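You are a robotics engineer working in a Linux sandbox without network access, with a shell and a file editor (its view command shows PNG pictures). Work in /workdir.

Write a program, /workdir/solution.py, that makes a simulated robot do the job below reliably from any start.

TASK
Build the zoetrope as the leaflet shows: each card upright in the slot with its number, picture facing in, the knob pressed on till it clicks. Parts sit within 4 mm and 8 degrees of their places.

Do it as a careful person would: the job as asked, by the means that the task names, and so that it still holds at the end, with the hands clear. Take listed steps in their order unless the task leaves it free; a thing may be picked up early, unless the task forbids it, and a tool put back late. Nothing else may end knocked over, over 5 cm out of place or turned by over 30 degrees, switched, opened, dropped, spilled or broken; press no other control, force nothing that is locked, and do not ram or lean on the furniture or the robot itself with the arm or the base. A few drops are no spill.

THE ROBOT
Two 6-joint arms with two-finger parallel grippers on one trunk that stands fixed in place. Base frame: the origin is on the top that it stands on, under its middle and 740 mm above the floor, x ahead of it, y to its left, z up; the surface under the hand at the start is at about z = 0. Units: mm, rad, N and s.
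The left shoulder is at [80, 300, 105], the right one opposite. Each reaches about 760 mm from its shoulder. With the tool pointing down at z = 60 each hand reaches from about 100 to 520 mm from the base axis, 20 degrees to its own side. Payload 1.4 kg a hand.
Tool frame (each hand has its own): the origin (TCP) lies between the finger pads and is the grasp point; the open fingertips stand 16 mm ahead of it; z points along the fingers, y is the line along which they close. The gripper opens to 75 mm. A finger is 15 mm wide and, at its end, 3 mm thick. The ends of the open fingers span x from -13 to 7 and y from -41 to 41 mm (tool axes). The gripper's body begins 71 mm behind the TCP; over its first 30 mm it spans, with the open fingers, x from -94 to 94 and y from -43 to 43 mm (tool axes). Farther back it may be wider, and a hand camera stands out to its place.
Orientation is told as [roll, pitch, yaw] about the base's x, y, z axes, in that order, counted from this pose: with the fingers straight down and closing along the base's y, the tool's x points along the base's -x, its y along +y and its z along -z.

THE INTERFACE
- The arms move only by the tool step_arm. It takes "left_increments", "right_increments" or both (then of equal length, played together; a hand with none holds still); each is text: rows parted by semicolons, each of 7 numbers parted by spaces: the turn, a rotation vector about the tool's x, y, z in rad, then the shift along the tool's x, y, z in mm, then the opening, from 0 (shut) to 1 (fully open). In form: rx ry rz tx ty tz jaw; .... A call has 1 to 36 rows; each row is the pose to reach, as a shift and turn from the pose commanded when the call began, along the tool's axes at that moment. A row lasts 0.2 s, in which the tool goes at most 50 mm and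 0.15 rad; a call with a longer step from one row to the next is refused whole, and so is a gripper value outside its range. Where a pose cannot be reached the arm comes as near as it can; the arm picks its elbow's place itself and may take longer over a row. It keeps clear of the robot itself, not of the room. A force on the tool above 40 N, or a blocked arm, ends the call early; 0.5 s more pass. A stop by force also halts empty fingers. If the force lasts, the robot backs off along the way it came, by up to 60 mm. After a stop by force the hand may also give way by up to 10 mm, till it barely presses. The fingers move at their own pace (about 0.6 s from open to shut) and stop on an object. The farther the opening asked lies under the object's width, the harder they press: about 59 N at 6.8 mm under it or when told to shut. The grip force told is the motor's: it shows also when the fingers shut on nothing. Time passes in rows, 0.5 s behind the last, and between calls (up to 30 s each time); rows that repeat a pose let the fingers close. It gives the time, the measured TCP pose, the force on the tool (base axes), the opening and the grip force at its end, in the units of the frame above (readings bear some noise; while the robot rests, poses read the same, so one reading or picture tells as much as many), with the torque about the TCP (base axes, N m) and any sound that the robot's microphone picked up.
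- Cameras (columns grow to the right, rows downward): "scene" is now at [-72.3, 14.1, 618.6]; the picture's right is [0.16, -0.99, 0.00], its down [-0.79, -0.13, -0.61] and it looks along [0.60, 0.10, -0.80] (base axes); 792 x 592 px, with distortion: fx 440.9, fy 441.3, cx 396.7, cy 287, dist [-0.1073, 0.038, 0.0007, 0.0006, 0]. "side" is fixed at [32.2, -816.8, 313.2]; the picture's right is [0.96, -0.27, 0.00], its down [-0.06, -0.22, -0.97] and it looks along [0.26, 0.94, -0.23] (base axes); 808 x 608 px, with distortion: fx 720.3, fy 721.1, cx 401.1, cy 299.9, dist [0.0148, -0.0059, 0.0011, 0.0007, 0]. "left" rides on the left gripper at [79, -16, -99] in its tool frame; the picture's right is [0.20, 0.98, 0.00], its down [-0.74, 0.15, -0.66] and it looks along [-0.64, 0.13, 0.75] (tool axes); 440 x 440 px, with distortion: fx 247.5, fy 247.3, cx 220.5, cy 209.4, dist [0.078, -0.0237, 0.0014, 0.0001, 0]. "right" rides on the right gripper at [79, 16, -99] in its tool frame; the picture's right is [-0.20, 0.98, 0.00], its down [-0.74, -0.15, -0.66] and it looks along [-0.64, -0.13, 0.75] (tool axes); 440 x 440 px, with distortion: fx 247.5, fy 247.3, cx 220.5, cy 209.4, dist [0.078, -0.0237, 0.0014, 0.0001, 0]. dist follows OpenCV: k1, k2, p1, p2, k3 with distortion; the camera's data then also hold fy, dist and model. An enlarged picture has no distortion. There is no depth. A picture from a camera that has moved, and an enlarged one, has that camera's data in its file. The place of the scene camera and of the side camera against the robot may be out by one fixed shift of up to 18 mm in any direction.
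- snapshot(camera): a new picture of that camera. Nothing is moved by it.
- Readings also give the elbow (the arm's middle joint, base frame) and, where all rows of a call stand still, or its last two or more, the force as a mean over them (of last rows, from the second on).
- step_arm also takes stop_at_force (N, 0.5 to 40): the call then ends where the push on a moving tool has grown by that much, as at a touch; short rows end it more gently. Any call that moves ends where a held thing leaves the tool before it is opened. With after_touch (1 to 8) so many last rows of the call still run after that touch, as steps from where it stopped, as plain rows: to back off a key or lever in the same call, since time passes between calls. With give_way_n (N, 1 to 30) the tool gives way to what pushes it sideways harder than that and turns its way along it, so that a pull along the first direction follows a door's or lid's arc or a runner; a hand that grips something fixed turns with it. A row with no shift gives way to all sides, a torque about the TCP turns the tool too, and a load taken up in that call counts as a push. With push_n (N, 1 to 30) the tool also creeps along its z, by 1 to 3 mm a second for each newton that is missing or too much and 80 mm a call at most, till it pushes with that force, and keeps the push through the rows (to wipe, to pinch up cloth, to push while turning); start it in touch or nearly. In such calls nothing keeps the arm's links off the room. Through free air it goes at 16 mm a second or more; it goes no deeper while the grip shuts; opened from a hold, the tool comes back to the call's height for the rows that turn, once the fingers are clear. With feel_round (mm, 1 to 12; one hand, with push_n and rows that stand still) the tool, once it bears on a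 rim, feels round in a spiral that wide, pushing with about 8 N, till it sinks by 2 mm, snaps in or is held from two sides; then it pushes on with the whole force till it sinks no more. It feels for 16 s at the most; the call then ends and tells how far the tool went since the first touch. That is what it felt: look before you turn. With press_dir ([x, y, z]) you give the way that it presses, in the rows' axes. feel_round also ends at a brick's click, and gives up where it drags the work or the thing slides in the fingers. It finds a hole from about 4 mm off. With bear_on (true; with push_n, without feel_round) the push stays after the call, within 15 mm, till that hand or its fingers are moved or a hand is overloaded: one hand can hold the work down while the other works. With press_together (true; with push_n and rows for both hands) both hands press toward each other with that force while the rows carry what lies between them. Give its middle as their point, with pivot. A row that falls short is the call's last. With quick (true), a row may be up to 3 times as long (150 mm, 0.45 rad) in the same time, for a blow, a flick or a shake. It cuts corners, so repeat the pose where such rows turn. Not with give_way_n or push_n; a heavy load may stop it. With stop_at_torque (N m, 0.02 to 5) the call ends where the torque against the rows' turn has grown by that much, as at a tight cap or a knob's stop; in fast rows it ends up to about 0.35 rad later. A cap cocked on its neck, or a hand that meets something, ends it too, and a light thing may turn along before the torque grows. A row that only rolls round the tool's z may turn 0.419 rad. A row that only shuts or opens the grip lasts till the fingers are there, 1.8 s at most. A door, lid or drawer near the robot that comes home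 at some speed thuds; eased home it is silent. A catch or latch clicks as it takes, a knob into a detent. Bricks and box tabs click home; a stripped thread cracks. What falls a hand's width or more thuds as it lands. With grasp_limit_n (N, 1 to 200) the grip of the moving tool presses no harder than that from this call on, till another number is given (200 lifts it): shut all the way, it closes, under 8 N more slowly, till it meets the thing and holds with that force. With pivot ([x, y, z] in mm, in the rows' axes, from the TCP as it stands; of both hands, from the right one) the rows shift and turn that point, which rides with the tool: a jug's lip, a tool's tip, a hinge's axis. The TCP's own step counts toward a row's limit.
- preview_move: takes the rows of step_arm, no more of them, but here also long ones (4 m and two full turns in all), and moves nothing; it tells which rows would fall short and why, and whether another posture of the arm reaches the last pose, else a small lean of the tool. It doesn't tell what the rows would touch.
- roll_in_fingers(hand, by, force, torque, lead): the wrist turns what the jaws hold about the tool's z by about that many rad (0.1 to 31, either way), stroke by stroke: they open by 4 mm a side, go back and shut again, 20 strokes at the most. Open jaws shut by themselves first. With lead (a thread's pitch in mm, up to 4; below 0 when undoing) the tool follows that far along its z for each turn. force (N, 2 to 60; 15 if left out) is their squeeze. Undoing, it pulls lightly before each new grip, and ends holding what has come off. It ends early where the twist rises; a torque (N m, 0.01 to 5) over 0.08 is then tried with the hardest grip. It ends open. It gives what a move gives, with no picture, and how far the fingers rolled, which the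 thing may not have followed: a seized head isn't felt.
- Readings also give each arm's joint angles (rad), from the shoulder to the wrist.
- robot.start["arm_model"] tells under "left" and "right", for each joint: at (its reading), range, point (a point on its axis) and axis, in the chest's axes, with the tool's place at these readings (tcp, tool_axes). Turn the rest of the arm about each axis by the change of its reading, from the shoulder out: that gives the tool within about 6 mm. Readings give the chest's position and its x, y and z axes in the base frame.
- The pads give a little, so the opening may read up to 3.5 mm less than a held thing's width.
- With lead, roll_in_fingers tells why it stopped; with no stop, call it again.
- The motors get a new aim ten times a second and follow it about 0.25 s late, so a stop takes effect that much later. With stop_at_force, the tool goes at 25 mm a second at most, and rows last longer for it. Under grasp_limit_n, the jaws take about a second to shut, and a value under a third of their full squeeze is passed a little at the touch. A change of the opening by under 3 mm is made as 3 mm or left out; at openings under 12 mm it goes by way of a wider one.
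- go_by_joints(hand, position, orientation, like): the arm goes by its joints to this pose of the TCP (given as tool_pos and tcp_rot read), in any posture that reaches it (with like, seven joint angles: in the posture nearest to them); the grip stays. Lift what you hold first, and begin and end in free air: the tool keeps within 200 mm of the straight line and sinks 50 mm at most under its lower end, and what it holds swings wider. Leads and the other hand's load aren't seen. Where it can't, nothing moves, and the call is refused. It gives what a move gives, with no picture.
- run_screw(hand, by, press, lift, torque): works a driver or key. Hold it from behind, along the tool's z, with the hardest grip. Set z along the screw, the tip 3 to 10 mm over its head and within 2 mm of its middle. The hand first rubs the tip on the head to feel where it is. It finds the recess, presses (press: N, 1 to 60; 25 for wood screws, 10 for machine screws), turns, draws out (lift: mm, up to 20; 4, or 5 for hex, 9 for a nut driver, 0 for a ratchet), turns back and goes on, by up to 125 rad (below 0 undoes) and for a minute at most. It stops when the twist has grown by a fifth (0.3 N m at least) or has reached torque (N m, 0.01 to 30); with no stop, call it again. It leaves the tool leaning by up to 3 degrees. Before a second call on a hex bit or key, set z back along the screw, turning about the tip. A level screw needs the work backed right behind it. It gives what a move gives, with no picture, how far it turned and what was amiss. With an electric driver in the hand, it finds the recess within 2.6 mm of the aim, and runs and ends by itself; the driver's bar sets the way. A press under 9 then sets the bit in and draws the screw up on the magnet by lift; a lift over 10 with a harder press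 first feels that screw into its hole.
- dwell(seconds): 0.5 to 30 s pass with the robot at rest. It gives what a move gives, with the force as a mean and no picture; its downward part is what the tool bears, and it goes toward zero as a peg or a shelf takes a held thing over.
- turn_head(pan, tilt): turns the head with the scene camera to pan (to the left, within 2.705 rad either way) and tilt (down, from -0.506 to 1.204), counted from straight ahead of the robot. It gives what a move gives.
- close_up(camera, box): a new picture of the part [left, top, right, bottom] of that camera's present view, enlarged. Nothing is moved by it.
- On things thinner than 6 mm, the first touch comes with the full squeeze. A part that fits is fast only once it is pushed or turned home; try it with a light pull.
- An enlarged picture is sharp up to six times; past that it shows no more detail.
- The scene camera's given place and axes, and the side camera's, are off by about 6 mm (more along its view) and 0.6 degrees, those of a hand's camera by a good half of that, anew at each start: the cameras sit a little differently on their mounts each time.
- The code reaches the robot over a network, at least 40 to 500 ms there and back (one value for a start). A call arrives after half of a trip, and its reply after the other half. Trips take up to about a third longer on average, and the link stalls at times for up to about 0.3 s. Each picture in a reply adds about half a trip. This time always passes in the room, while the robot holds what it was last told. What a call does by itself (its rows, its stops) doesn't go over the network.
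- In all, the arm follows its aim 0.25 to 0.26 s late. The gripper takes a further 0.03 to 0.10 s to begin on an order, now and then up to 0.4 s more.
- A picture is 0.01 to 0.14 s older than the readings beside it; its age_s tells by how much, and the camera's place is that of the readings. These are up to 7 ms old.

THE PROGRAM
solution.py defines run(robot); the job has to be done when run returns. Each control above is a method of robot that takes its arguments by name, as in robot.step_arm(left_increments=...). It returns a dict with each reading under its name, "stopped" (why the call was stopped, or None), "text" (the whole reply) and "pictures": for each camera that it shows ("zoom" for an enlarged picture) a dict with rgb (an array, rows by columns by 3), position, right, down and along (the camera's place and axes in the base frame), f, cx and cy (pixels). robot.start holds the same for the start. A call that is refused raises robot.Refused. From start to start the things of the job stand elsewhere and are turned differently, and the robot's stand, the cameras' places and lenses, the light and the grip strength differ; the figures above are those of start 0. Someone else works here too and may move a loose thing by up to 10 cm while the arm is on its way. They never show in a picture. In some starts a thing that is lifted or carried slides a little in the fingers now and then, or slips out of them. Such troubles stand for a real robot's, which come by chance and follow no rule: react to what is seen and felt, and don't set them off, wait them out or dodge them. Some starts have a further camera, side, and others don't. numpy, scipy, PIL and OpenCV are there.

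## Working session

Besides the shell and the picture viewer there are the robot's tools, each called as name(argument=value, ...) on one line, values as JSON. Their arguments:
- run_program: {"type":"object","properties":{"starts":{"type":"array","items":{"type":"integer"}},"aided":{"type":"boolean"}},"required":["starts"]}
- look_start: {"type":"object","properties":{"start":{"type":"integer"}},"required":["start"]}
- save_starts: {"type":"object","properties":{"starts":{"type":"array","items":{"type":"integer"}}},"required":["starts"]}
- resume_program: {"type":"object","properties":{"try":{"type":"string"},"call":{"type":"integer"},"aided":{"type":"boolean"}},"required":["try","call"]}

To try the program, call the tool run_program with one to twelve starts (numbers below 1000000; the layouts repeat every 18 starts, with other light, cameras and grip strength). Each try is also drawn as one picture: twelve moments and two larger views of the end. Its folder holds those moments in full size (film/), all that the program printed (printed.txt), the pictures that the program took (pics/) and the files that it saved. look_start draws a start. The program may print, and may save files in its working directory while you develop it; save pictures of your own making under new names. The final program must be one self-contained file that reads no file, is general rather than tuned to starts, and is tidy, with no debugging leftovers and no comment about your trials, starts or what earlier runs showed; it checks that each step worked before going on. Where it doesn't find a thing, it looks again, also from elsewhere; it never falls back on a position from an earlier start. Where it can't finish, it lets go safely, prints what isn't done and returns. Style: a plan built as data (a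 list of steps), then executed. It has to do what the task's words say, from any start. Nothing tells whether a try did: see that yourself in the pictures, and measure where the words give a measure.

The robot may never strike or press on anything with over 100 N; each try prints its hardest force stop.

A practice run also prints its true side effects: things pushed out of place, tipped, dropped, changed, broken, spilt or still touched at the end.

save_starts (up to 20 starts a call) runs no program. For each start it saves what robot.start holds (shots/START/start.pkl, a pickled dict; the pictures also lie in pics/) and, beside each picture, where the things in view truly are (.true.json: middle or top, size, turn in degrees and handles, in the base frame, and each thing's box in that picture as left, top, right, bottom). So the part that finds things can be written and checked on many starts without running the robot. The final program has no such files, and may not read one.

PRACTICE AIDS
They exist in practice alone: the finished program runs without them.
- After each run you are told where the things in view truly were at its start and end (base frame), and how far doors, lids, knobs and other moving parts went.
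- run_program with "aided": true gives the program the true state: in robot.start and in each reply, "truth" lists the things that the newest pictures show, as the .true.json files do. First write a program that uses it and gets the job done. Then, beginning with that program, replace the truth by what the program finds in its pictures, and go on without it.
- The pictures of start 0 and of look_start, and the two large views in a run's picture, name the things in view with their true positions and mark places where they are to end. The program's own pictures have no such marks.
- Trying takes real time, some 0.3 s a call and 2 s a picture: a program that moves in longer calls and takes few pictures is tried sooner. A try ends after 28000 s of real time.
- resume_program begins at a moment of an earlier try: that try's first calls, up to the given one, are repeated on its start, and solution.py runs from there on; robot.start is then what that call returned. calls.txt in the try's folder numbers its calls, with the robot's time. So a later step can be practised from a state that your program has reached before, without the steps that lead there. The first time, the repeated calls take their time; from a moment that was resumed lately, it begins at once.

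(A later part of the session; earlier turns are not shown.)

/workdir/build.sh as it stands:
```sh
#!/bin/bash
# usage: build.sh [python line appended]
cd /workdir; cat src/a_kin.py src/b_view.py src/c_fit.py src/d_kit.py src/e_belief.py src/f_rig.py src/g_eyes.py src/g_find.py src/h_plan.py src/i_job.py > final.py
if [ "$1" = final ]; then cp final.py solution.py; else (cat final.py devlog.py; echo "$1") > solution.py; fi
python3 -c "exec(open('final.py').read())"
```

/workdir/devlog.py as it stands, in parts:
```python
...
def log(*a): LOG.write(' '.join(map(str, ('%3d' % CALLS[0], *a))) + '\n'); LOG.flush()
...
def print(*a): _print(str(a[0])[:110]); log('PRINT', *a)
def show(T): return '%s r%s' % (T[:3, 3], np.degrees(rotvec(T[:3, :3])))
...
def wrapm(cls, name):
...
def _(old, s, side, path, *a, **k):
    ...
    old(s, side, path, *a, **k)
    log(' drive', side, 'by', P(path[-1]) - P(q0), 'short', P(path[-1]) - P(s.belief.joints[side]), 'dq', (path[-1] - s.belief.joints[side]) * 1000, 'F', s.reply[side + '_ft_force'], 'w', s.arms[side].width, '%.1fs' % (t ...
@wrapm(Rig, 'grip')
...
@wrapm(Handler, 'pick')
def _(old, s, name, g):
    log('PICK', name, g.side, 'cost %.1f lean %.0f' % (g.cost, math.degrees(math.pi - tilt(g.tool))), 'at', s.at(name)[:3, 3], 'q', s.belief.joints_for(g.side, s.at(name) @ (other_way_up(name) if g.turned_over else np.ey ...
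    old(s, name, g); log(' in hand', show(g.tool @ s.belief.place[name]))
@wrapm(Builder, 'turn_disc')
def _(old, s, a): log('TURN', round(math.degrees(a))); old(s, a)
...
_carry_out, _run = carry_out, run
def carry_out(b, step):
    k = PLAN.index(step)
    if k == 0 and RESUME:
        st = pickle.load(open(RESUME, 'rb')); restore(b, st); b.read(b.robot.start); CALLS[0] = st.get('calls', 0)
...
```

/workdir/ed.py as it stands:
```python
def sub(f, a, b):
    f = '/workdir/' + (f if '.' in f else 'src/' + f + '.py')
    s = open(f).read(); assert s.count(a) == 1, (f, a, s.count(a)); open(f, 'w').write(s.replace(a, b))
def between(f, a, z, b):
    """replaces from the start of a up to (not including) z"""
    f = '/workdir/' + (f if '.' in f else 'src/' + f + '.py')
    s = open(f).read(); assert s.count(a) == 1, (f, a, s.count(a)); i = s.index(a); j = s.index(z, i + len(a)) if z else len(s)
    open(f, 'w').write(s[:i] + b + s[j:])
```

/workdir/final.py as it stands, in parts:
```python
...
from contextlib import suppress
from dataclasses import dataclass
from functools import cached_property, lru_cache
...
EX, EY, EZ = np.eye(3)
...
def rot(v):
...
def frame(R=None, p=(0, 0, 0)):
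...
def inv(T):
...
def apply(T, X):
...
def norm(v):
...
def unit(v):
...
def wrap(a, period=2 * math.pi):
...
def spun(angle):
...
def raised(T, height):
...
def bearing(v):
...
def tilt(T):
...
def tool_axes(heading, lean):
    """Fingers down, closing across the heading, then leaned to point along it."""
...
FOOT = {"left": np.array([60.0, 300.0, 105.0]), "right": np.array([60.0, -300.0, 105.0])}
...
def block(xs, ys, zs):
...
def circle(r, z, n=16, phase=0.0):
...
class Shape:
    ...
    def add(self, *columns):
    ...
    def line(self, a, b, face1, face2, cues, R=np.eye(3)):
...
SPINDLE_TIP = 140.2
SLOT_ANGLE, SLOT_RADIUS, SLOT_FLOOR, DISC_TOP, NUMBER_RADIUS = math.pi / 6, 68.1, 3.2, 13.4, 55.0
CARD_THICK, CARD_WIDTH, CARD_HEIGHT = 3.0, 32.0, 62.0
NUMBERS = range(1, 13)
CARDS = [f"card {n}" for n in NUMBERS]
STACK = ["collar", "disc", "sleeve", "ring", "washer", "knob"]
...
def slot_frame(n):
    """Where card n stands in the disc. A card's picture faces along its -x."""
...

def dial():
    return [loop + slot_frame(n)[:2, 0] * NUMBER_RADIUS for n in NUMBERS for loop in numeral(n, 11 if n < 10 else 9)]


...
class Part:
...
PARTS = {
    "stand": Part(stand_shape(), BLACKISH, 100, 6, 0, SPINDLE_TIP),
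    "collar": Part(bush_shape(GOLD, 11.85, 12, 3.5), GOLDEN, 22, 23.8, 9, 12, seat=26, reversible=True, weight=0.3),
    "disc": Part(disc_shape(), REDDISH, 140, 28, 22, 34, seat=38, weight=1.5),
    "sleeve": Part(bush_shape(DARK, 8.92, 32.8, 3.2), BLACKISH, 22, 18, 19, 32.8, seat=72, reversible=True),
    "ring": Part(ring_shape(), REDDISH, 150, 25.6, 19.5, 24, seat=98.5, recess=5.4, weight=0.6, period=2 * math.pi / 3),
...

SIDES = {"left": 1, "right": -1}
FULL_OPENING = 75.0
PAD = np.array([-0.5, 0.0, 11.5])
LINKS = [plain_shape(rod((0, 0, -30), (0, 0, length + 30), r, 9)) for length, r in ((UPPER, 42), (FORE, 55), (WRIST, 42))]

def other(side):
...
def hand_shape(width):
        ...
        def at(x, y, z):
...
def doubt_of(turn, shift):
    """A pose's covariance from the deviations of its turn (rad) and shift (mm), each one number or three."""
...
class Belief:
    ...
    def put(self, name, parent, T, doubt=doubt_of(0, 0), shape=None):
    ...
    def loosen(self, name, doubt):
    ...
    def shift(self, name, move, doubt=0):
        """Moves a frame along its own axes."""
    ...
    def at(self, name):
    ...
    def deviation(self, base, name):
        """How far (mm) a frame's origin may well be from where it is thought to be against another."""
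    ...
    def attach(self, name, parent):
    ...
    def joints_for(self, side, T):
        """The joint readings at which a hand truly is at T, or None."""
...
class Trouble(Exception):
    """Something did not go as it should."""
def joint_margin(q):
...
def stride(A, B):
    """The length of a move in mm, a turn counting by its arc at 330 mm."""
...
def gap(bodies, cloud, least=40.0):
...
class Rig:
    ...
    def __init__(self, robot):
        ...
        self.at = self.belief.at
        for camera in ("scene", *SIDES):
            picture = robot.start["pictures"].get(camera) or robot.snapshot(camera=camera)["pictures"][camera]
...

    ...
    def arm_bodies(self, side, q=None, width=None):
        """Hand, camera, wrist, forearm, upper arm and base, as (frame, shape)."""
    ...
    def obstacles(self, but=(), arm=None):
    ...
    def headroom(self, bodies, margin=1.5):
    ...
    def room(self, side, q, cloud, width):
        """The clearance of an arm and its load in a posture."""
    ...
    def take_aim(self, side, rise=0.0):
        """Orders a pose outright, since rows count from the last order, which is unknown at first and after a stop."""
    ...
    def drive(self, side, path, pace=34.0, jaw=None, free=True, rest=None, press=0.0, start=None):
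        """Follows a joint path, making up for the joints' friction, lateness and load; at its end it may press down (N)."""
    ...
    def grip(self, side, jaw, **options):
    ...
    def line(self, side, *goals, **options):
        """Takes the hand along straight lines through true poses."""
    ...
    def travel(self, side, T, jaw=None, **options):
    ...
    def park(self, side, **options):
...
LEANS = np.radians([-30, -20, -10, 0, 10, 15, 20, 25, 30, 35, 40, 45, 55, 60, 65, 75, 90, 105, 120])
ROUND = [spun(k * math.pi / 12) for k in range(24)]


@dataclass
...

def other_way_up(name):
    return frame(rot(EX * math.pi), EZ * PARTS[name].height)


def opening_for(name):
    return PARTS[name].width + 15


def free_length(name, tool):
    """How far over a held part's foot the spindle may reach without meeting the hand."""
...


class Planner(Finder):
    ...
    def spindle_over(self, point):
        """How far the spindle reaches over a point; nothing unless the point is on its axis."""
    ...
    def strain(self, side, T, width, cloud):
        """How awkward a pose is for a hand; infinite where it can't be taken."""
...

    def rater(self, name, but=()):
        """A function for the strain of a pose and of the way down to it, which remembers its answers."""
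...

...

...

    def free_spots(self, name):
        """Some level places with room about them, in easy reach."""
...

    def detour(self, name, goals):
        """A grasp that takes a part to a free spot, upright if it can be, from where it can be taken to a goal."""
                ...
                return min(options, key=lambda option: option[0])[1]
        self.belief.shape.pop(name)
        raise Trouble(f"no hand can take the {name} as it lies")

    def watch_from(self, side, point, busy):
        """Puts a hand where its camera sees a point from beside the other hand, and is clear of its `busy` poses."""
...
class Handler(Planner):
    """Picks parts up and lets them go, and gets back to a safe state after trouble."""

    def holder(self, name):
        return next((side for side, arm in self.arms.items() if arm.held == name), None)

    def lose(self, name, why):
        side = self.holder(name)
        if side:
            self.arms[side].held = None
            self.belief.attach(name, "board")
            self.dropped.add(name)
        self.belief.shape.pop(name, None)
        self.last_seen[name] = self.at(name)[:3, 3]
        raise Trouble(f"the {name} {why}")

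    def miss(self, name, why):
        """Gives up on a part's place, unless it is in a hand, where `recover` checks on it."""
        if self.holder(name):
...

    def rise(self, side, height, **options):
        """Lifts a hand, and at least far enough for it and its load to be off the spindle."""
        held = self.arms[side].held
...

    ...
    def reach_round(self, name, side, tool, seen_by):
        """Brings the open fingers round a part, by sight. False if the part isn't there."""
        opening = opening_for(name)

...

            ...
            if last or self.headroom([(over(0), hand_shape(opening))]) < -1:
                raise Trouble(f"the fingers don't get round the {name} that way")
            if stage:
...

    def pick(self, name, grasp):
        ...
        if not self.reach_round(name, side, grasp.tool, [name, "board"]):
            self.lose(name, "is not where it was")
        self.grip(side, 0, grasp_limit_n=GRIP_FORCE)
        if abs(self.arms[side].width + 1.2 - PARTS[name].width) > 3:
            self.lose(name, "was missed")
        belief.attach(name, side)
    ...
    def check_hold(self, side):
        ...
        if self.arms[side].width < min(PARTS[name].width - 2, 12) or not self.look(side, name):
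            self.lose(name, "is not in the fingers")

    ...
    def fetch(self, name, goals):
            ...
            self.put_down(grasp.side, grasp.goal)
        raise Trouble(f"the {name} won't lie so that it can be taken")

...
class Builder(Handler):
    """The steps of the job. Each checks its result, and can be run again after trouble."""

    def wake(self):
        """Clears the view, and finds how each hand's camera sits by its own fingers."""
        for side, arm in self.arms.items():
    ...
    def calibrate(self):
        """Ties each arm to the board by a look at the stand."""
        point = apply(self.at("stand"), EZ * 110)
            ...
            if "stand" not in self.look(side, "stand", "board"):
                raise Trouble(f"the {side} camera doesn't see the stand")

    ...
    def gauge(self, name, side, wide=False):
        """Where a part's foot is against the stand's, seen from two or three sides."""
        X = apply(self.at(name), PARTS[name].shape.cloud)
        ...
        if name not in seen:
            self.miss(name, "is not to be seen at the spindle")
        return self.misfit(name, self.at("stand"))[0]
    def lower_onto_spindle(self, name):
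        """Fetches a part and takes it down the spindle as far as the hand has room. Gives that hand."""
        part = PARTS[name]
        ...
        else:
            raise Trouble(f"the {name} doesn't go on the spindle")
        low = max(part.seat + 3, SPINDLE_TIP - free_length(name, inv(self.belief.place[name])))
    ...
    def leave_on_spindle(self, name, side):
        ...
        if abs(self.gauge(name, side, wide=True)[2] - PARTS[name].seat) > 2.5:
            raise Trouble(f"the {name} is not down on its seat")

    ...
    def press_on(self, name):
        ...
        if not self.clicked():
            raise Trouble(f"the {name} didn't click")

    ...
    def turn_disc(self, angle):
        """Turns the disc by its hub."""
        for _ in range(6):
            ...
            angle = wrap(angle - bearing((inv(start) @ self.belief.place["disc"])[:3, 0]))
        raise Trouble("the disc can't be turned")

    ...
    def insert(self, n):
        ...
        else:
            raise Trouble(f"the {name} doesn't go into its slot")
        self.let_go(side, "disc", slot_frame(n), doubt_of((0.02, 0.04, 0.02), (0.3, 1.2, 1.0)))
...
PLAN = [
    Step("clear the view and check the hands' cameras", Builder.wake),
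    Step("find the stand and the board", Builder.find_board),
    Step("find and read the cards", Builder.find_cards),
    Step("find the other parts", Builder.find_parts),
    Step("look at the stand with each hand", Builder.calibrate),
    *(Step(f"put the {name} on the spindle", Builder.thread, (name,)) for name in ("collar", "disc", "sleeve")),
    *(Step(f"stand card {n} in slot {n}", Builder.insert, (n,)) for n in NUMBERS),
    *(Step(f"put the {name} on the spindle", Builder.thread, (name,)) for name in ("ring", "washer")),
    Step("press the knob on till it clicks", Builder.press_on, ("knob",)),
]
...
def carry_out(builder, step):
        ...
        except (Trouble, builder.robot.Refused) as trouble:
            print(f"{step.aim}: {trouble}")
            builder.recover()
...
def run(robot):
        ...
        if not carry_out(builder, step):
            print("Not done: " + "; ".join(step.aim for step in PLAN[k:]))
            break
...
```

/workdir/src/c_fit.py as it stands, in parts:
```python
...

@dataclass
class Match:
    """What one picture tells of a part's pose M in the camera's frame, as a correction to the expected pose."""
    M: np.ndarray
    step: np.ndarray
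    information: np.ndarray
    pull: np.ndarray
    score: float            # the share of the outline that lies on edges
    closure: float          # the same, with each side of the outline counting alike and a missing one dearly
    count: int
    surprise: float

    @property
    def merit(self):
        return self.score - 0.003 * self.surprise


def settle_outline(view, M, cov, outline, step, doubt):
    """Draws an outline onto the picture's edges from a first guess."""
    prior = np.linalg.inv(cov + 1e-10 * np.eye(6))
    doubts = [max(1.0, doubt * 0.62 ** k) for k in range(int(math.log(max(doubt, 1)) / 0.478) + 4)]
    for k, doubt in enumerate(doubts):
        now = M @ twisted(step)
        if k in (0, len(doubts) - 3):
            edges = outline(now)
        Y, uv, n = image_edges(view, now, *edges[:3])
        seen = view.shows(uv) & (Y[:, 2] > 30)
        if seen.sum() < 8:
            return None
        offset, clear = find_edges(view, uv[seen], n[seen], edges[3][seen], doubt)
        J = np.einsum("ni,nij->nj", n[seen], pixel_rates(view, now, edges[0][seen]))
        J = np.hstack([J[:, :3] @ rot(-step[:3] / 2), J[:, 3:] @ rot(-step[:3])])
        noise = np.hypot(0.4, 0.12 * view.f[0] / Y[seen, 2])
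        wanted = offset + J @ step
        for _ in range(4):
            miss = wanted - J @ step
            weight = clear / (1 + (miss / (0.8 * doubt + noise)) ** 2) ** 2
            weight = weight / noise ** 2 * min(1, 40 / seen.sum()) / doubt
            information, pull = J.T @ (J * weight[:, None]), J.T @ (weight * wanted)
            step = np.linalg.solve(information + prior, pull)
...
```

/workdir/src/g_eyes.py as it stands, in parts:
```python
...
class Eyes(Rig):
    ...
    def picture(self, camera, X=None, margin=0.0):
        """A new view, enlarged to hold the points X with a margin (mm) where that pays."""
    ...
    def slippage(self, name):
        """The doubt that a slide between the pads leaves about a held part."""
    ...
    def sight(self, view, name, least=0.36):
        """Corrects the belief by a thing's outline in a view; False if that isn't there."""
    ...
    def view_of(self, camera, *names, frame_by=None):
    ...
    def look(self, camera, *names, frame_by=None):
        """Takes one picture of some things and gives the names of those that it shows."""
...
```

View /workdir/v/m.png

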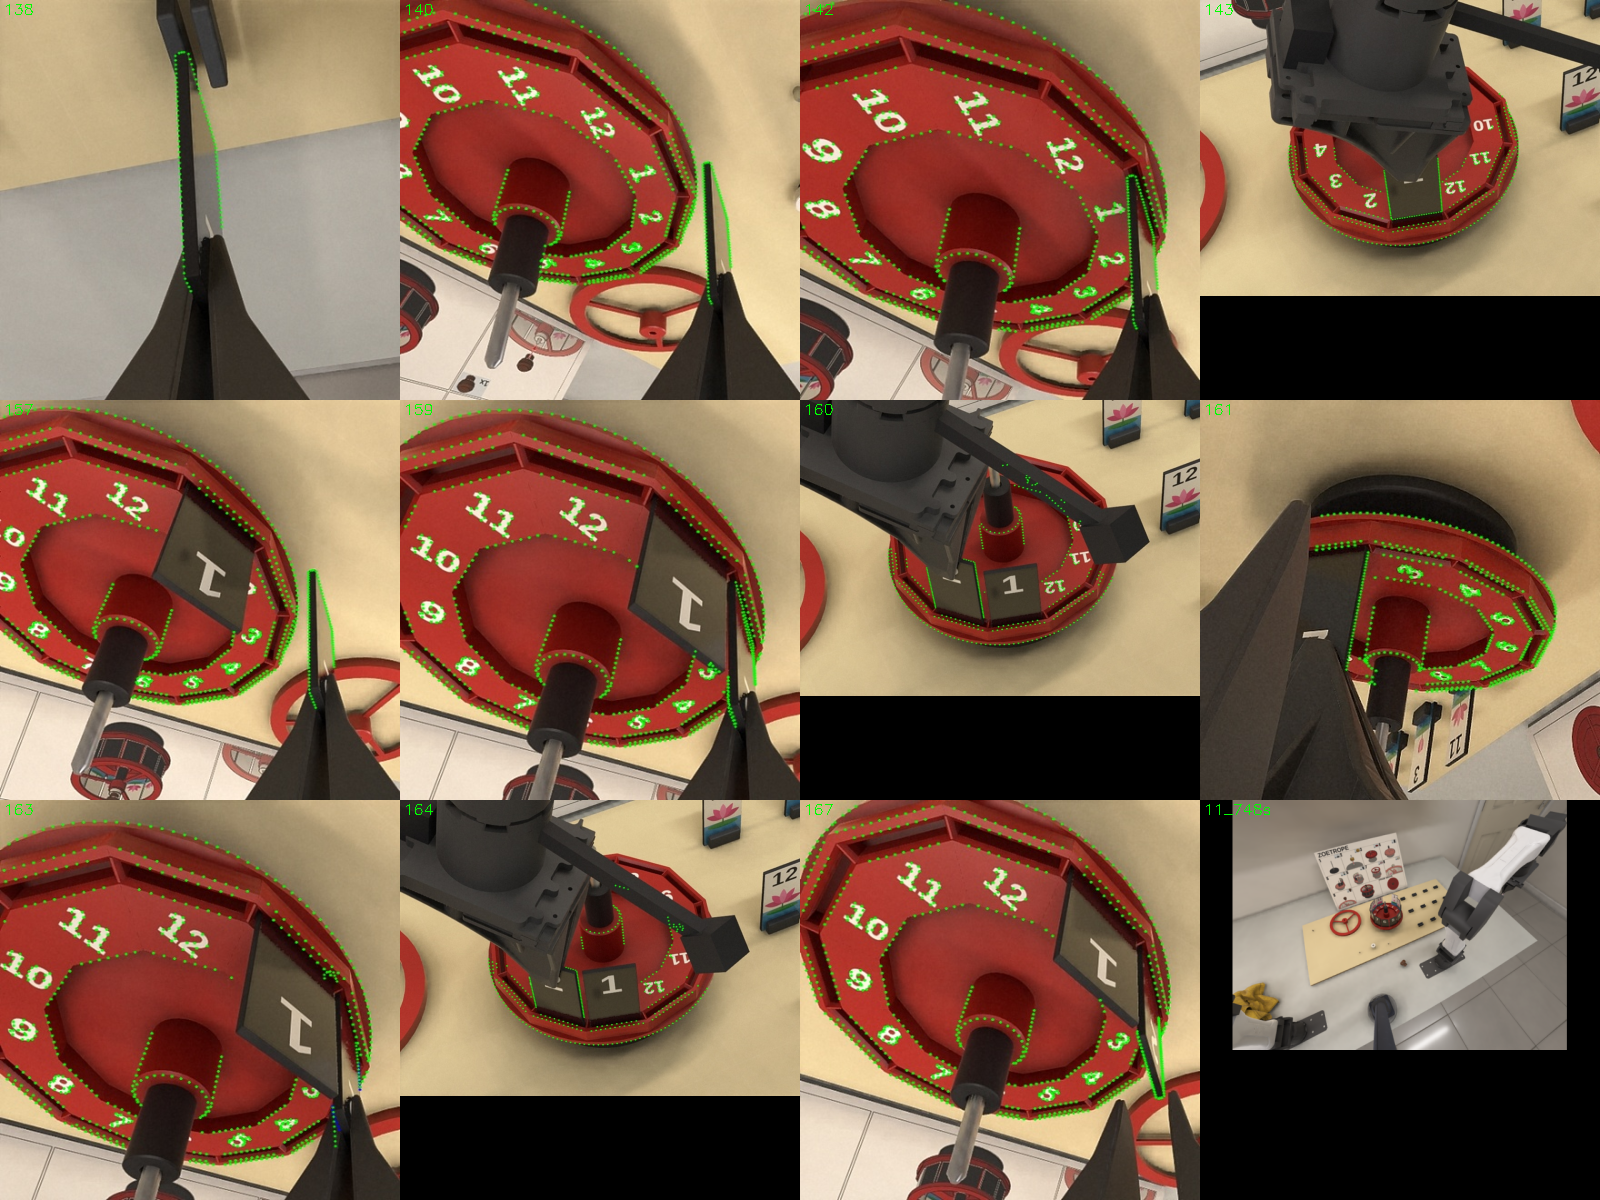

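```bash
cd /workdir && cp -r src bak/src_pre017 && cat > e1.py <<'EOF'
from ed import *
between('h_plan', '@dataclass\nclass Grasp', 'def other_way_up', '''@dataclass
class Grasp:
    name: str
    side: str
    tool: np.ndarray            # the hand's frame in the part's
    goal: np.ndarray = None     # where the part is taken to
    cost: float = 0.0
    turned_over: bool = False
    by_edges: bool = False

    @property
    def width(self):
        return CARD_WIDTH if self.by_edges else PARTS[self.name].width

    @property
    def opening(self):
        return self.width + (9 if self.by_edges else 15)


def cheapest(grasps):
    return min((grasp for grasp in grasps if grasp.cost < math.inf), key=lambda grasp: grasp.cost, default=None)


def grip_frame(height, lean):
    R = tool_axes(0, lean)
    return frame(R, EZ * height - R @ PAD)


def low_grasps(name, side):
    """Grasps of a card's lower end, which leave its top free for the other hand."""
    for turn, angle in product(ROUND[6::12], np.radians(range(90, 271, 15))):
        yield Grasp(name, side, turn @ grip_frame(13, angle))
    for turn, s, lean, height in product(ROUND[::12], (-1, 1), np.radians(range(-60, 61, 12)), (8, 16, 24)):
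        tool = grip_frame(height, s * math.pi / 2 + lean)
        beyond = (s * apply(tool, FINGERTIP)[:, 0]).max() - CARD_THICK / 2
        yield Grasp(name, side, turn @ frame(None, -s * beyond * EX) @ tool, cost=3 + 8 * lean ** 2 + abs(height - 14) / 10, by_edges=True)


''')
between('h_plan', 'def opening_for', 'def free_length', '')
between('h_plan', '    def rater(', '    def free_spots', '''    def rater(self, but=()):
        """A function for the strain of a grasp with its part at a pose and on the way down to it; it remembers its answers."""
        cloud, known = self.obstacles(("board", *but)), {}

        def rate(grasp, pose, rise):
            T = pose @ grasp.tool
            key = (grasp.side, rise, (T[:3].round(2) + 0.0).tobytes())
            if key not in known:
                known[key] = self.strain(grasp.side, raised(T, rise), grasp.opening, cloud)
                if known[key] < math.inf:
                    known[key] += self.strain(grasp.side, T, grasp.opening, cloud)
            return known[key]
        return rate

    def cost_to_take(self, grasp, pose, rate):
        T = pose @ grasp.tool
        if T[2, 2] > -0.6:
            return math.inf
        failed = [F for side, F in self.failed_grasps if side == grasp.side and math.dist(T[:3, 3], F[:3, 3]) < 40]
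        return grasp.cost + rate(grasp, pose, 40) + 25 * T[2, 1] ** 2 + sum(2 + 3 * (stride(T, F) < 60) for F in failed)

    def best_goal(self, grasp, goals, rate):
        """The cost of the easiest of a held part's allowed end poses, and that pose."""
        spindle = self.spindle_over(goals[0][:3, 3])
        drop = max(4.0, spindle - free_length(grasp.name, grasp.tool)) if spindle else 0.0
        rise = round(spindle - drop + 20) if spindle else 35
        return min(((rate(grasp, raised(goal, drop), rise) + drop / 15, goal) for goal in goals), key=lambda option: option[0])

    def choose(self, name, goals, start=None, rate=None):
        """The best grasp by which a part gets to one of the goals, or None. A held part has only its present grasp."""
        part, grasps, ends = PARTS[name], [], {}
        rate = rate or self.rater([name])
        if self.holder(name):
            grasp = Grasp(name, self.holder(name), inv(self.belief.place[name]))
            grasp.cost, grasp.goal = self.best_goal(grasp, goals, rate)
            return cheapest([grasp] * int(name not in CARDS or apply(grasp.tool, PAD)[2] > 35))
        start = self.at(name) if start is None else start
        for side, over, lean, turn in product(self.empty_hands(), {False, part.reversible}, LEANS, ROUND[6::12] if name in CARDS else ROUND):
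            grasp = Grasp(name, side, turn @ grip_frame(part.grip, lean), cost=2 * lean ** 2, turned_over=over)
            grasp.cost = self.cost_to_take(grasp, start @ other_way_up(name) if over else start, rate)
            if grasp.cost < math.inf:
                key = (side, lean) if len(goals) == len(ROUND) else len(ends)
                if key not in ends:
                    cost, goal = self.best_goal(grasp, goals, rate)
                    ends[key] = (cost, goal @ turn)
                grasps.append(replace(grasp, cost=grasp.cost + ends[key][0], goal=ends[key][1] @ inv(turn)))
        return cheapest(grasps)

    def choose_low(self, name):
        """The best grasp of a fallen card, to be handed on."""
        rate, pose = self.rater([name]), self.at(name)
        grasps = (grasp for side in self.empty_hands() for grasp in low_grasps(name, side))
        return cheapest(replace(grasp, cost=self.cost_to_take(grasp, pose, rate), goal=raised(pose, 60)) for grasp in grasps)

    def meeting(self, name, goals):
        """How the other hand takes a held card so that it can bring it to one of the goals; the grasp's goal is where the hands meet."""
        giver, rate = self.holder(name), self.rater([name])
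        given, taker = Grasp(name, giver, inv(self.belief.place[name]), by_edges=self.arms[giver].width > 20), other(giver)
        onward, takes, options = self.rater(CARDS), [], []
        fingers = np.vstack([apply(given.tool, shape.cloud) for shape in (hand_shape(given.opening), self.arms[giver].camera)])
        for turn, lean in product(ROUND[6::12], LEANS[:11]):
            take = Grasp(name, taker, turn @ grip_frame(PARTS[name].grip, lean))
            apart = gap([(take.tool, hand_shape(take.opening)), (take.tool, self.arms[taker].camera)], fingers)
            if apart > 8:
                takes.append(replace(take, cost=self.best_goal(take, goals, onward)[0] + 30 / apart))
        takes = sorted(takes, key=lambda take: take.cost)[:6]
        for point in block((230, 320), (-160, 0, 160), (170, 260)):
            risk = point[2] / 100 + 3 * (math.dist(point[:2], self.at("stand")[:2, 3]) < 150)
            for swing, lean, roll in product((-0.5, 0, 0.5), (0, 0.5, 1, 1.5), (-1.6, -0.8, 0, 0.8, 1.6)):
                pose = frame(tool_axes(bearing(point - FOOT[giver]) + swing, lean) @ rot(EZ * roll), point) @ inv(given.tool)
                options += [replace(take, cost=take.cost + risk + rate(given, pose, 0) + rate(take, pose, 0), goal=pose)
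                            for take in takes if joint_margin(self.belief.joints_for(taker, pose @ take.tool @ BACK)) > 0.15]
        for take in sorted((take for take in options if take.cost < math.inf), key=lambda take: take.cost):
            first, second = (self.arm_bodies(g.side, self.belief.joints_for(g.side, take.goal @ g.tool)) for g in (given, take))
            if min(gap(a[2:], np.vstack([apply(T, shape.cloud) for T, shape in b])) for a, b in ((first, second), (second, first))) > 35:
                return take
        return None

''')
sub('h_plan', '''        self.belief.shape.pop(name)
        raise Trouble(f"no hand can take the {name} as it lies")
''', '''        return None
''')
sub('h_plan', 'ROUND = [spun(k * math.pi / 12) for k in range(24)]\n', 'ROUND = [spun(k * math.pi / 12) for k in range(24)]\nBACK = frame(None, -40 * EZ)\n')
sub('a_kin', 'import dataclass', 'import dataclass, replace')
sub('d_kit', 'PAD = np.array([-0.5, 0.0, 11.5])\n', 'PAD, FINGERTIP = np.array([-0.5, 0.0, 11.5]), block((-6.7, 5.4), [0], [17.2])\n')
sub('f_rig', '''    # Room

''', '''    def holder(self, name):
        return next((side for side, arm in self.arms.items() if arm.held == name), None)

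    def empty_hands(self):
        return [side for side, arm in self.arms.items() if not arm.held]

    # Room

''')
EOF
python3 e1.py && cat > src/i_job.py <<'EOF'


# ---------------------------------------------------------------- taking and putting down

GRIP_FORCE, LIGHT_GRIP = 40, 8


class Handler(Planner):
    """Picks parts up and lets them go, and gets back to a safe state after trouble."""

    def __init__(self, robot):
        super().__init__(robot)
        self.taken_from = {}

    def lose(self, name, why):
        side = self.holder(name)
        if side:
            self.arms[side].held = None
            self.belief.attach(name, "board")
        self.belief.shape.pop(name, None)
        self.last_seen[name] = self.at(name)[:3, 3]
        raise Trouble(f"the {name} {why}")

    def miss(self, name, why):
        """Gives up on a part's place, unless it is in a hand, where `recover` checks on it."""
        if self.holder(name):
            raise Trouble(f"the {name} {why}")
        self.lose(name, why)

    def rise(self, side, height, **options):
        """Lifts a hand, and at least far enough for it and its load to be off the spindle."""
        held = self.arms[side].held
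        spindle = self.spindle_over(self.at(held)[:3, 3] if held else apply(self.at(side), PAD))
        self.line(side, raised(self.at(side), max(height, spindle + 14)), **options)

    def stand_by(self, side, busy):
        self.watch_from(other(side), apply(self.at("stand"), EZ * 110), busy)

    def reach_round(self, grasp, seen_by):
        """Brings the open fingers round a part, by sight. False if the part isn't there."""
        name, side, fingers = grasp.name, grasp.side, hand_shape(grasp.opening)
        _, across, ahead = (self.at(name) @ grasp.tool)[:3, :3].T
        away = -ahead if self.holder(name) else unit(EZ - across[2] * across)

        def over(height):
            T = self.at(name) @ grasp.tool
            return frame(None, away * (height + np.clip(0.7 - self.headroom([(T, fingers)]), 0, 2.5))) @ T

        pads = apply(over(0), PAD)
        body = apply(self.at(name), np.vstack([circle(PARTS[name].width / 2, z) for z in (0, PARTS[name].height)]))
        clear = max(((body - pads) @ away).max(), self.spindle_over(pads)) + 11
        self.travel(side, over(clear + 18), grasp.opening)
        idle = max(self.reply[side + "_ft_force"][2], 0)
        for stage in range(5):
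            if name not in self.look(side, *seen_by, frame_by=None if "disc" in seen_by else apply(self.at(name), PARTS[name].shape.cloud)):
                return False
            miss = (np.abs(apply(inv(self.at(side)) @ over(0), PAD) - PAD) / (2.0, 1.5, 3.0 if grasp.width == CARD_THICK else 1.3)).max()
            last = stage == 4 or self.reply[side + "_ft_force"][2] > idle + 9
            if miss < 1 + 1.5 * last:
                return True
            if last or self.headroom([(over(0), fingers)]) < -1:
                raise Trouble(f"the fingers don't get round the {name} that way")
            if stage:
                self.line(side, over(0), pace=12 if miss > 5 else 5, free=False)
            elif self.belief.deviation(side, name) < 2.5:
                self.line(side, over(clear), over(0), pace=14, free=False)
            else:
                self.line(side, over(clear), pace=14)

    def take(self, grasp):
        """Shuts a hand on a part."""
        name, side, belief = grasp.name, grasp.side, self.belief
        if not self.reach_round(grasp, ["disc", name] if belief.parent[name] == "disc" else [name, "board"]):
            self.miss(name, "is not where it was")
        if grasp.by_edges:
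            self.line(side, raised(self.at(name) @ grasp.tool, -2), pace=3, free=False, rest=2)
        self.grip(side, 0, grasp_limit_n=LIGHT_GRIP if grasp.by_edges else GRIP_FORCE)
        if abs(self.arms[side].width + 1.2 - grasp.width) > min(3, grasp.width / 2):
            self.miss(name, "was missed")
        if self.holder(name):
            self.open_hand(self.holder(name))
        belief.attach(name, side)
        belief.loosen(name, doubt_of(0.04, 1.0))
        self.arms[side].held = name

    def pick(self, name, grasp):
        if not grasp:
            self.lose(name, "lies where no hand can take it")
        side, belief = grasp.side, self.belief
        if grasp.turned_over:
            belief.shift(name, other_way_up(name))
        if belief.parent[name] == "board":
            self.taken_from[name] = belief.place[name]
        self.failed_grasps.append((side, self.at(name) @ grasp.tool))
        self.stand_by(side, [raised(T, rise) @ grasp.tool for T, rise in ((self.at(name), 0), (self.at(name), 60), (grasp.goal, 100), (grasp.goal, 0))])
        self.take(grasp)
        low = self.at(side)
        self.rise(side, 30, pace=14, free=False, rest=0)
        self.check_hold(side)
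        if grasp.width != CARD_THICK and not self.look(side, name):
            self.line(side, raised(low, 2), pace=10, free=False)
            self.lose(name, "doesn't show in the fingers")
        self.failed_grasps.pop()

    def hand_over(self, name, goals):
        """Passes a card to the other hand, in a grasp that suits one of the goals."""
        giver, grasp = self.holder(name), self.meeting(name, goals)
        if not grasp:
            self.put_back(giver)
            raise Trouble(f"the {name} can't be handed over")
        self.park(grasp.side)
        self.travel(giver, self.hand_for(giver, grasp.goal))
        self.belief.loosen(name, self.slippage(name))
        for camera in (giver, "scene"):
            self.look(camera, name)
        self.take(grasp)
        self.line(giver, self.at(giver) @ BACK, pace=14, free=False)
        self.check_hold(grasp.side)
        self.park(giver)

    def check_hold(self, side):
        name = self.arms[side].held
        if self.arms[side].width < min(PARTS[name].width - 2, 12):
            self.lose(name, "is not in the fingers")

    def hand_for(self, side, goal):
        return goal @ inv(self.belief.place[self.arms[side].held])

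    def carry(self, side, *goals, **options):
        self.line(side, *(self.hand_for(side, goal) for goal in goals), **options)

    def open_hand(self, side):
        self.arms[side].held = None
        self.grip(side, min(self.arms[side].width + 13, FULL_OPENING))

    def let_go(self, side, parent, T, doubt):
        self.belief.put(self.arms[side].held, parent, T, doubt)
        self.open_hand(side)
        self.rise(side, 30, pace=20, rest=1, free=False)

    def put_down(self, side, goal):
        name = self.arms[side].held
        self.travel(side, self.hand_for(side, raised(goal, 28)))
        self.check_hold(side)
        view = self.picture(side)
        for mark in {"board", "stand", "disc", "ring", name} & self.belief.shape.keys():
            self.sight(view, mark, 0.5)
        self.look("scene", name)
        self.carry(side, raised(goal, 14), raised(goal, -1 - min(self.belief.deviation("board", name), 4)), pace=7, free=False)
        self.let_go(side, "board", inv(self.at("board")) @ goal, doubt_of(0.03, 4))
        if not self.look(side, name):
            self.lose(name, "didn't stay where it was put")

    def put_back(self, side):
        self.put_down(side, self.at("board") @ self.taken_from[self.arms[side].held])

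    def fetch(self, name, goals):
        """Gets a part into a hand in a way that suits one of the goals, and gives that grasp."""
        for _ in range(4):
            if name not in self.belief.shape:
                self.find(name)
            grasp = self.choose(name, goals)
            if grasp:
                if not self.holder(name):
                    self.pick(name, grasp)
                return grasp
            if self.holder(name):
                self.put_back(self.holder(name))
            else:
                grasp = self.detour(name, goals)
                self.pick(name, grasp)
                self.put_down(grasp.side, grasp.goal)
        raise Trouble(f"the {name} won't lie so that it can be taken")

    def recover(self):
        """Opens empty fingers and draws back a hand that is among the things, so that a step can begin again."""
        for side in sorted(SIDES, key=lambda side: bool(self.arms[side].held)):
            arm = self.arms[side]
            with suppress(Trouble):
                if arm.held:
                    self.check_hold(side)
            with suppress(Trouble, self.robot.Refused):
                if not arm.held and arm.jaw == 0:
                    self.open_hand(side)
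                if math.dist(*(self.at(hand)[:3, 3] for hand in SIDES)) < 80:
                    self.line(side, self.at(side) @ BACK, pace=14, free=False)
                elif self.room(side, self.belief.joints[side], self.obstacles([arm.held]), arm.width) < 25:
                    self.rise(side, 35, pace=14, free=False)
            with suppress(self.robot.Refused):
                if not arm.in_step:
                    self.take_aim(side)

    def free_hands(self):
        for side in SIDES:
            if self.arms[side].held:
                self.put_back(side)

    def withdraw(self):
        for side in sorted(SIDES, key=lambda side: -self.at(side)[2, 3]):
            with suppress(Trouble):
                self.park(side)
        for side in SIDES:
            self.park(side)


# ---------------------------------------------------------------- the steps

MOUTH = DISC_TOP - SLOT_FLOOR
IN_SLOT, ON_SEAT = doubt_of((0.04, 0.04, 0.02), (0.3, 1.2, 1.0)), doubt_of((0.01, 0.01, 0.05), (0.3, 0.3, 2.5))


class Builder(Handler):
    """The steps of the job. Each checks its result, and can be run again after trouble."""

    def wake(self):
        """Clears the view, and finds how each hand's camera sits by its own fingers."""
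        for side, arm in self.arms.items():
            self.take_aim(side, 40)
            for jaw in (FULL_OPENING, 16):
                if jaw != arm.jaw:
                    self.park(side, jaw=jaw)
                self.sight(self.picture(side, apply(self.at(side), hand_shape(arm.width).rows[:, :3]), 10), side, 0.45)

    def calibrate(self):
        """Ties each arm to the board by a look at the stand."""
        point = apply(self.at("stand"), EZ * 110)
        for side in SIDES:
            cloud = self.obstacles(["board"], other(side))
            poses = [self.viewpoint(side, point, bearing(point - FOOT[side]), dip, far) for dip in (0.45, 0.6) for far in (330, 400, 470)]
            self.travel(side, min(poses, key=lambda T: self.strain(side, T, FULL_OPENING, cloud) + max(130 - T[2, 3], 0)), FULL_OPENING)
            if "stand" not in self.look(side, "stand", "board"):
                raise Trouble(f"the {side} camera doesn't see the stand")

    def find_parts(self):
        chart = self.chart("scene")
        for name in ("disc", "ring", "collar", "sleeve", "knob", "washer"):
            if name not in self.belief.shape:
                self.find(name, chart)
                chart = self.chart("scene") if PARTS[name].patch > 50 else chart

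    def misfit(self, name, goal):
        """How far a part's foot is off a goal, in the goal's axes."""
        return (inv(goal) @ self.at(name))[:3, 3]

    def fell_into_place(self, name, parent, T, doubt):
        """Whether a part that went missing over its place is seen in it."""
        if name not in self.last_seen or math.dist(self.last_seen[name][:2], (self.at(parent) @ T)[:2, 3]) > 10:
            return False
        shape = PARTS[name].shape
        self.belief.put(name, parent, T, doubt, shape)
        for camera in CAMERAS:
            view = self.view_of(camera, parent, name)
            if self.sight(view, parent) and self.sight(view, name, 0.5 if shape.pattern else 0.65):
                del self.last_seen[name]
                return True
        del self.belief.shape[name]
        return False

    # The parts on the spindle

    def on_spindle(self, turn, height):
        return self.at("stand") @ raised(spun(turn), height)

    def seat_of(self, name):
        return raised(spun(bearing(self.belief.between("stand", name)[0][:3, 0])), PARTS[name].seat)

    def gauge(self, name, side, wide=False):
        """Where a part's foot is against the stand's, seen from two or three sides."""
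        X = apply(self.at(name), PARTS[name].shape.cloud)
        X = np.vstack([X, apply(self.at("stand"), np.outer((0 if PARTS[name].patch > 50 else 90, SPINDLE_TIP), EZ))])
        below, seen = STACK[:STACK.index(name)][2:], []
        for camera in (side, other(side), "scene"):
            if name not in seen or self.belief.deviation("stand", name) > 0.45 + 0.5 * wide:
                seen += self.look(camera, "stand", *below, name, frame_by=None if wide else X)
        if name not in seen:
            self.miss(name, "is not to be seen at the spindle")
        return self.misfit(name, self.at("stand"))

    def lower_onto_spindle(self, name):
        """Fetches a part and takes it down the spindle as far as the hand has room. Gives that hand."""
        part = PARTS[name]
        spokes = bearing(self.belief.place["disc"][:3, 0]) + np.arange(3) * part.period
        turns = spokes if name == "ring" else [bearing(turn[:3, 0]) for turn in ROUND]
        grasp = self.fetch(name, [self.on_spindle(turn, part.seat) for turn in turns])
        side, turn, entry = grasp.side, bearing((inv(self.at("stand")) @ grasp.goal)[:3, 0]), SPINDLE_TIP - part.recess
        self.travel(side, self.hand_for(side, self.on_spindle(turn, SPINDLE_TIP + 20)))
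        self.stand_by(side, [self.hand_for(side, grasp.goal)])
        self.check_hold(side)
        self.belief.loosen(name, doubt_of(0.02, 0.5))
        self.gauge(name, side, wide=True)
        for attempt in range(5):
            for _ in range(4):
                self.carry(side, self.on_spindle(turn, entry + 3), pace=7, rest=2)
                if norm(self.gauge(name, side)[:2]) < 1.0:
                    break
            inside = max(entry - 10, part.seat + 3)
            self.carry(side, self.on_spindle(turn, inside), pace=3.5, free=False, rest=1 + 2 * bool(attempt), press=min(attempt, 2) * 1.5)
            if self.gauge(name, side)[2] < max(entry - 5, inside + 3):
                break
        else:
            raise Trouble(f"the {name} doesn't go on the spindle")
        low = max(part.seat + 3, SPINDLE_TIP - free_length(name, inv(self.belief.place[name])))
        if inside - low > 45:
            self.carry(side, self.on_spindle(turn, low + 25), pace=14, free=False, rest=1)
            self.gauge(name, side)
        self.carry(side, self.on_spindle(turn, low), pace=8, free=False)
        return side

    def check_seat(self, name, side):
        if abs(self.gauge(name, side, wide=True)[2] - PARTS[name].seat) > 2.5:
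            raise Trouble(f"the {name} is not down on its seat")

    def thread(self, name):
        side = min(SIDES, key=lambda side: math.dist(self.at(side)[:3, 3], self.at(name)[:3, 3]))
        if not self.fell_into_place(name, "stand", self.seat_of(name), ON_SEAT):
            side = self.lower_onto_spindle(name)
            self.let_go(side, "stand", self.seat_of(name), ON_SEAT)
        self.check_seat(name, side)

    def clicked(self):
        return "snap" in self.heard or "click" in self.heard

    def press_on(self, name):
        if self.clicked() and self.belief.parent[name] == "stand":
            return
        self.heard = ""
        self.fell_into_place(name, "stand", raised(self.seat_of(name), 3), ON_SEAT)
        side = self.lower_onto_spindle(name)
        home = self.belief.joints_for(side, raised(self.at(side), PARTS[name].seat - self.misfit(name, self.at("stand"))[2]))
        with suppress(Trouble):
            for press in np.arange(2, 15, 1.5):
                if not self.clicked() and norm(self.reply[side + "_ft_force"]) < 33:
                    self.drive(side, [home], free=False, press=press, start=home)
        with suppress(Trouble):
            self.drive(side, [home], free=False, start=home)
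        self.let_go(side, "stand", self.seat_of(name), ON_SEAT)
        self.check_seat(name, side)
        if not self.clicked():
            raise Trouble(f"the {name} didn't click")

    # The cards

    def slot(self, name, turn=np.eye(4)):
        return self.at("disc") @ turn @ SLOTS[name]

    def cards_in_disc(self):
        return [name for name in CARDS if self.belief.parent[name] == "disc" and name in self.belief.shape]

    def turn_disc(self, angle):
        """Turns the disc by its hub."""
        for _ in range(6):
            if abs(angle) < 0.14:
                return
            stroke, rate = angle / math.ceil(abs(angle) / 2.2), self.rater([arm.held for arm in self.arms.values()])
            grasps = [Grasp("disc", side, turn @ grip_frame(30, lean)) for side, lean, turn in product(self.empty_hands(), LEANS[3:12], ROUND)]
            for stroke in (stroke, stroke / 2, stroke / 4):
                grasp = cheapest(replace(g, cost=sum(rate(g, self.at("disc") @ spun(a), 95) for a in (0, stroke))) for g in grasps)
                if grasp and grasp.cost < 14:
                    break
            if not grasp:
                break
            side, tool = grasp.side, grasp.tool
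            self.stand_by(side, [self.at("disc") @ spun(a) @ tool for a in (0, stroke, stroke / 2)])
            if not self.reach_round(grasp, ["disc", "sleeve"]):
                break
            self.grip(side, 0, grasp_limit_n=15)
            start = self.belief.place["disc"]
            self.line(side, *(self.at("disc") @ spun(a) @ tool for a in np.linspace(0, stroke, 12)[1:]), pace=38, free=False, rest=2)
            self.grip(side, grasp.opening)
            self.belief.shift("disc", spun(stroke), doubt_of((0.003, 0.003, 0.06), 0))
            self.look(side, "disc", "sleeve")
            self.line(side, raised(self.at("disc") @ tool, 85), pace=25, rest=1, free=False)
            self.look(side, "disc", "sleeve")
            angle = wrap(angle - bearing((inv(start) @ self.belief.place["disc"])[:3, 0]))
        raise Trouble("the disc can't be turned")

    def bring_slot_round(self, name):
        """Turns the disc, unless a card goes in easily as it stands, so that it and the next few do. False if no turn helps."""
        count, riding = len(ROUND), self.cards_in_disc()
        rate = self.rater([name, *riding])
        starts = [self.at("disc") @ turn @ self.belief.place[name] if name in riding else None for turn in ROUND]
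        grasps = [self.choose(name, [self.slot(name, turn)], start, rate) for turn, start in zip(ROUND, starts)]
        costs = np.array([grasp.cost if grasp else math.inf for grasp in grasps])
        if not self.choose(name, [self.slot(name)]):
            costs[0] = math.inf
        easy = costs < costs.min() + 2.0
        if easy.any() and costs[0] > costs.min() + 3.5:
            def run_of(k):
                following = [(k - 2 * step) % count for step in range(min(4, len(CARDS) - CARDS.index(name)))]
                return np.cumprod(easy[following]).sum() - 0.02 * np.minimum(costs[following], 20).sum() - 0.02 * min(k, count - k)
            self.turn_disc(wrap(max(range(count), key=run_of) * 2 * math.pi / count))
        return easy.any()

    def fetch_card(self, name):
        """Gets a card into a hand by its top, and its slot within that hand's reach."""
        if name not in self.belief.shape:
            self.find(name)
        if not self.bring_slot_round(name):
            if not self.holder(name):
                self.pick(name, self.choose_low(name))
            self.hand_over(name, [self.slot(name, turn) for turn in ROUND])
            self.bring_slot_round(name)
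        grasp = self.choose(name, [self.slot(name)])
        if not grasp:
            raise Trouble(f"the slot of the {name} is out of reach")
        if not self.holder(name):
            self.pick(name, grasp)
        return grasp.side

    def see_cards(self, names, spin=0.01, least_facing=0.2):
        """Looks at the disc and some cards with every camera, those that face a card first. Gives the cards that show."""
        belief, seen = self.belief, set()
        belief.loosen("disc", doubt_of((0.002, 0.002, spin), 0))
        views = [self.view_of(camera, "disc", *names) for camera in CAMERAS]
        views = [view for view in views if self.sight(view, "disc")]
        for name in names:
            def facing(view):
                return abs(unit(belief.between(name, view.camera + " camera")[0][:3, 3] - PARTS[name].shape.middle)[0])
            for view in sorted(views, key=facing, reverse=True):
                if facing(view) >= least_facing and self.sight(view, name, 0.5):
                    seen.add(name)
        return seen

    def insert(self, name):
        side, belief = self.fetch_card(name), self.belief

        def near(out, up):
            return self.slot(name) @ frame(None, (out, 0, up))

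        def gauge(spin):
            self.check_hold(side)
            belief.loosen(name, 0.05 * self.slippage(name))
            self.see_cards([name], spin)
            return self.misfit(name, self.slot(name))

        self.travel(side, self.hand_for(side, near(24, MOUTH + 20)))
        self.stand_by(side, [self.hand_for(side, near(0, 0))])
        self.check_hold(side)
        belief.loosen(name, self.slippage(name))
        if not self.see_cards([name], 0.02, 0):
            raise Trouble(f"the {name} is not to be seen at its slot")
        way = [near(7, MOUTH + 4)]
        for _ in range(3):
            for _ in range(4):
                self.carry(side, *way, near(0, MOUTH + 2.5), pace=7, rest=2)
                way, off = [], gauge(0.01)
                if norm(off[:2]) > 4.5:
                    raise Trouble(f"the {name} is not over its slot")
                if (np.abs(off[:2]) < (1.2, 0.9)).all():
                    break
            self.carry(side, near(0, 0.5), pace=2.5, free=False, rest=1)
            height = gauge(0.04)[2]
            if 4 < height < MOUTH - 2:
                self.carry(side, near(0, 0.5), pace=2.5, free=False, rest=3, press=1)
                height = gauge(0.04)[2]
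            if height < 4:
                return self.let_go(side, "disc", SLOTS[name], IN_SLOT)
            way = [raised(self.at(name), 3)]
        raise Trouble(f"the {name} doesn't go into its slot")

    def skew(self, name):
        """How far a card in the disc is from standing right, as a share of what will pass."""
        corners = block([0], (-CARD_WIDTH / 2, CARD_WIDTH / 2), (0, CARD_HEIGHT))
        return np.abs((apply(inv(SLOTS[name]) @ self.belief.place[name], corners) - corners) / (6.0, 3.4, 3.0)).max()

    def not_standing(self, names):
        """Those of some cards that don't stand right in their slots; one that seems askew is looked at twice."""
        doubtful = [name for name in names if name in self.cards_in_disc() or self.fell_into_place(name, "disc", SLOTS[name], IN_SLOT)]
        outside = [name for name in names if name not in doubtful]
        for _ in range(2):
            for name in doubtful:
                self.belief.put(name, "disc", self.belief.place[name], IN_SLOT)
            if doubtful:
                self.see_cards(doubtful, 0.03)
            doubtful = [name for name in doubtful if self.skew(name) > 1]
        return doubtful + outside

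    def stand_cards(self, *names):
        """Stands some cards in their slots, and stands up again those of their neighbours that were pushed askew."""
        def room_over_slot(name):
            others = [apply(self.belief.place[card], PARTS[card].shape.cloud) for card in self.cards_in_disc() if card != name]
            return min((gap([(SLOTS[name], PARTS[name].shape)], cloud, 1.0) for cloud in others), default=1.0), bool(self.holder(name))

        beside = [card for card in self.cards_in_disc() if any(math.dist(SLOTS[card][:3, 3], SLOTS[name][:3, 3]) < 80 for name in names)]
        for _ in range(len(names) + 4):
            wrong = self.not_standing(sorted({*names, *beside}))
            if not wrong:
                return
            self.insert(max(wrong, key=room_over_slot))
        raise Trouble("the cards don't stay upright")

    def check_whole(self):
        """Looks the finished zoetrope over."""
        wrong = self.not_standing(CARDS)
        wrong += [name for name in ("disc", "ring", "knob") if abs(self.gauge(name, "left", wide=True)[2] - PARTS[name].seat) > 3]
        if wrong:
            raise Trouble(f"out of place: {', '.join(wrong)}")


# ---------------------------------------------------------------- the plan

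@dataclass(frozen=True)
class Step:
    aim: str
    action: callable
    arguments: tuple = ()
    attempts: int = 8
    made_up_later: bool = False


PLAN = [
    Step("clear the view and check the hands' cameras", Builder.wake),
    Step("find the stand and the board", Builder.find_board),
    Step("find and read the cards", Builder.find_cards),
    Step("find the other parts", Builder.find_parts),
    Step("look at the stand with each hand", Builder.calibrate),
    *(Step(f"put the {name} on the spindle", Builder.thread, (name,)) for name in ("collar", "disc", "sleeve")),
    *(Step(f"stand {name} in its slot", Builder.stand_cards, (name,), attempts=5, made_up_later=True) for name in CARDS),
    Step("see that all the cards stand in their slots", Builder.stand_cards, tuple(CARDS)),
    *(Step(f"put the {name} on the spindle", Builder.thread, (name,)) for name in ("ring", "washer")),
    Step("press the knob on till it clicks", Builder.press_on, ("knob",)),
    Step("check the finished zoetrope", Builder.check_whole, attempts=2),
]
LET_GO = Step("put down what the hands hold", Builder.free_hands, attempts=4)
WITHDRAW = Step("take the hands clear", Builder.withdraw, attempts=4)


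def carry_out(builder, step):
    for _ in range(step.attempts):
        try:
            step.action(builder, *step.arguments)
            return True
        except (Trouble, builder.robot.Refused) as trouble:
            print(f"{step.aim}: {trouble}")
            builder.recover()
    return False


def run(robot):
    builder = Builder(robot)
    for k, step in enumerate(PLAN):
        if not carry_out(builder, step):
            carry_out(builder, LET_GO)
            if not step.made_up_later:
                print("Not done: " + "; ".join(step.aim for step in PLAN[k:]))
                break
    carry_out(builder, WITHDRAW)
EOF
cat > e2.py <<'EOF'
from ed import *
sub('d_kit', '''def dial():
''', '''SLOTS = {name: slot_frame(n) for name, n in zip(CARDS, NUMBERS)}


def dial():
''')
sub('d_kit', 'SIDES = {"left": 1, "right": -1}\n', 'SIDES = {"left": 1, "right": -1}\nCAMERAS = ("scene", *SIDES)\n')
sub('f_rig', 'for camera in ("scene", *SIDES):', 'for camera in CAMERAS:')
sub('devlog.py', '''    k = PLAN.index(step)
''', '''    if step not in PLAN: return _carry_out(b, step)
    k = PLAN.index(step)
''')
sub('devlog.py', '''def _(old, s, name, g):
    log('PICK', name, g.side, 'cost %.1f lean %.0f' % (g.cost, math.degrees(math.pi - tilt(g.tool))),''', '''def _(old, s, name, g):
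    if g: log('PICK', name, g.side, 'edges' * g.by_edges, 'cost %.1f lean %.0f' % (g.cost, math.degrees(math.pi - tilt(g.tool))),''')
sub('devlog.py', '''@wrapm(Builder, 'turn_disc')''', '''@wrapm(Builder, 'skew')
def _(old, s, name):
    v = old(s, name); log(' skew' if v < 0.8 else 'SKEW', name, '%.2f' % v, show(inv(SLOTS[name]) @ s.belief.place[name])); return v
@wrapm(Planner, 'meeting')
def _(old, s, name, goals):
    t = time.process_time(); g = old(s, name, goals); log('MEET', name, g and (g.side, round(g.cost, 1), show(g.goal)), '%.0fs' % (time.process_time() - t)); return g
@wrapm(Builder, 'turn_disc')''')
EOF
python3 e2.py && ./build.sh ""
```

```text
(no output)
```

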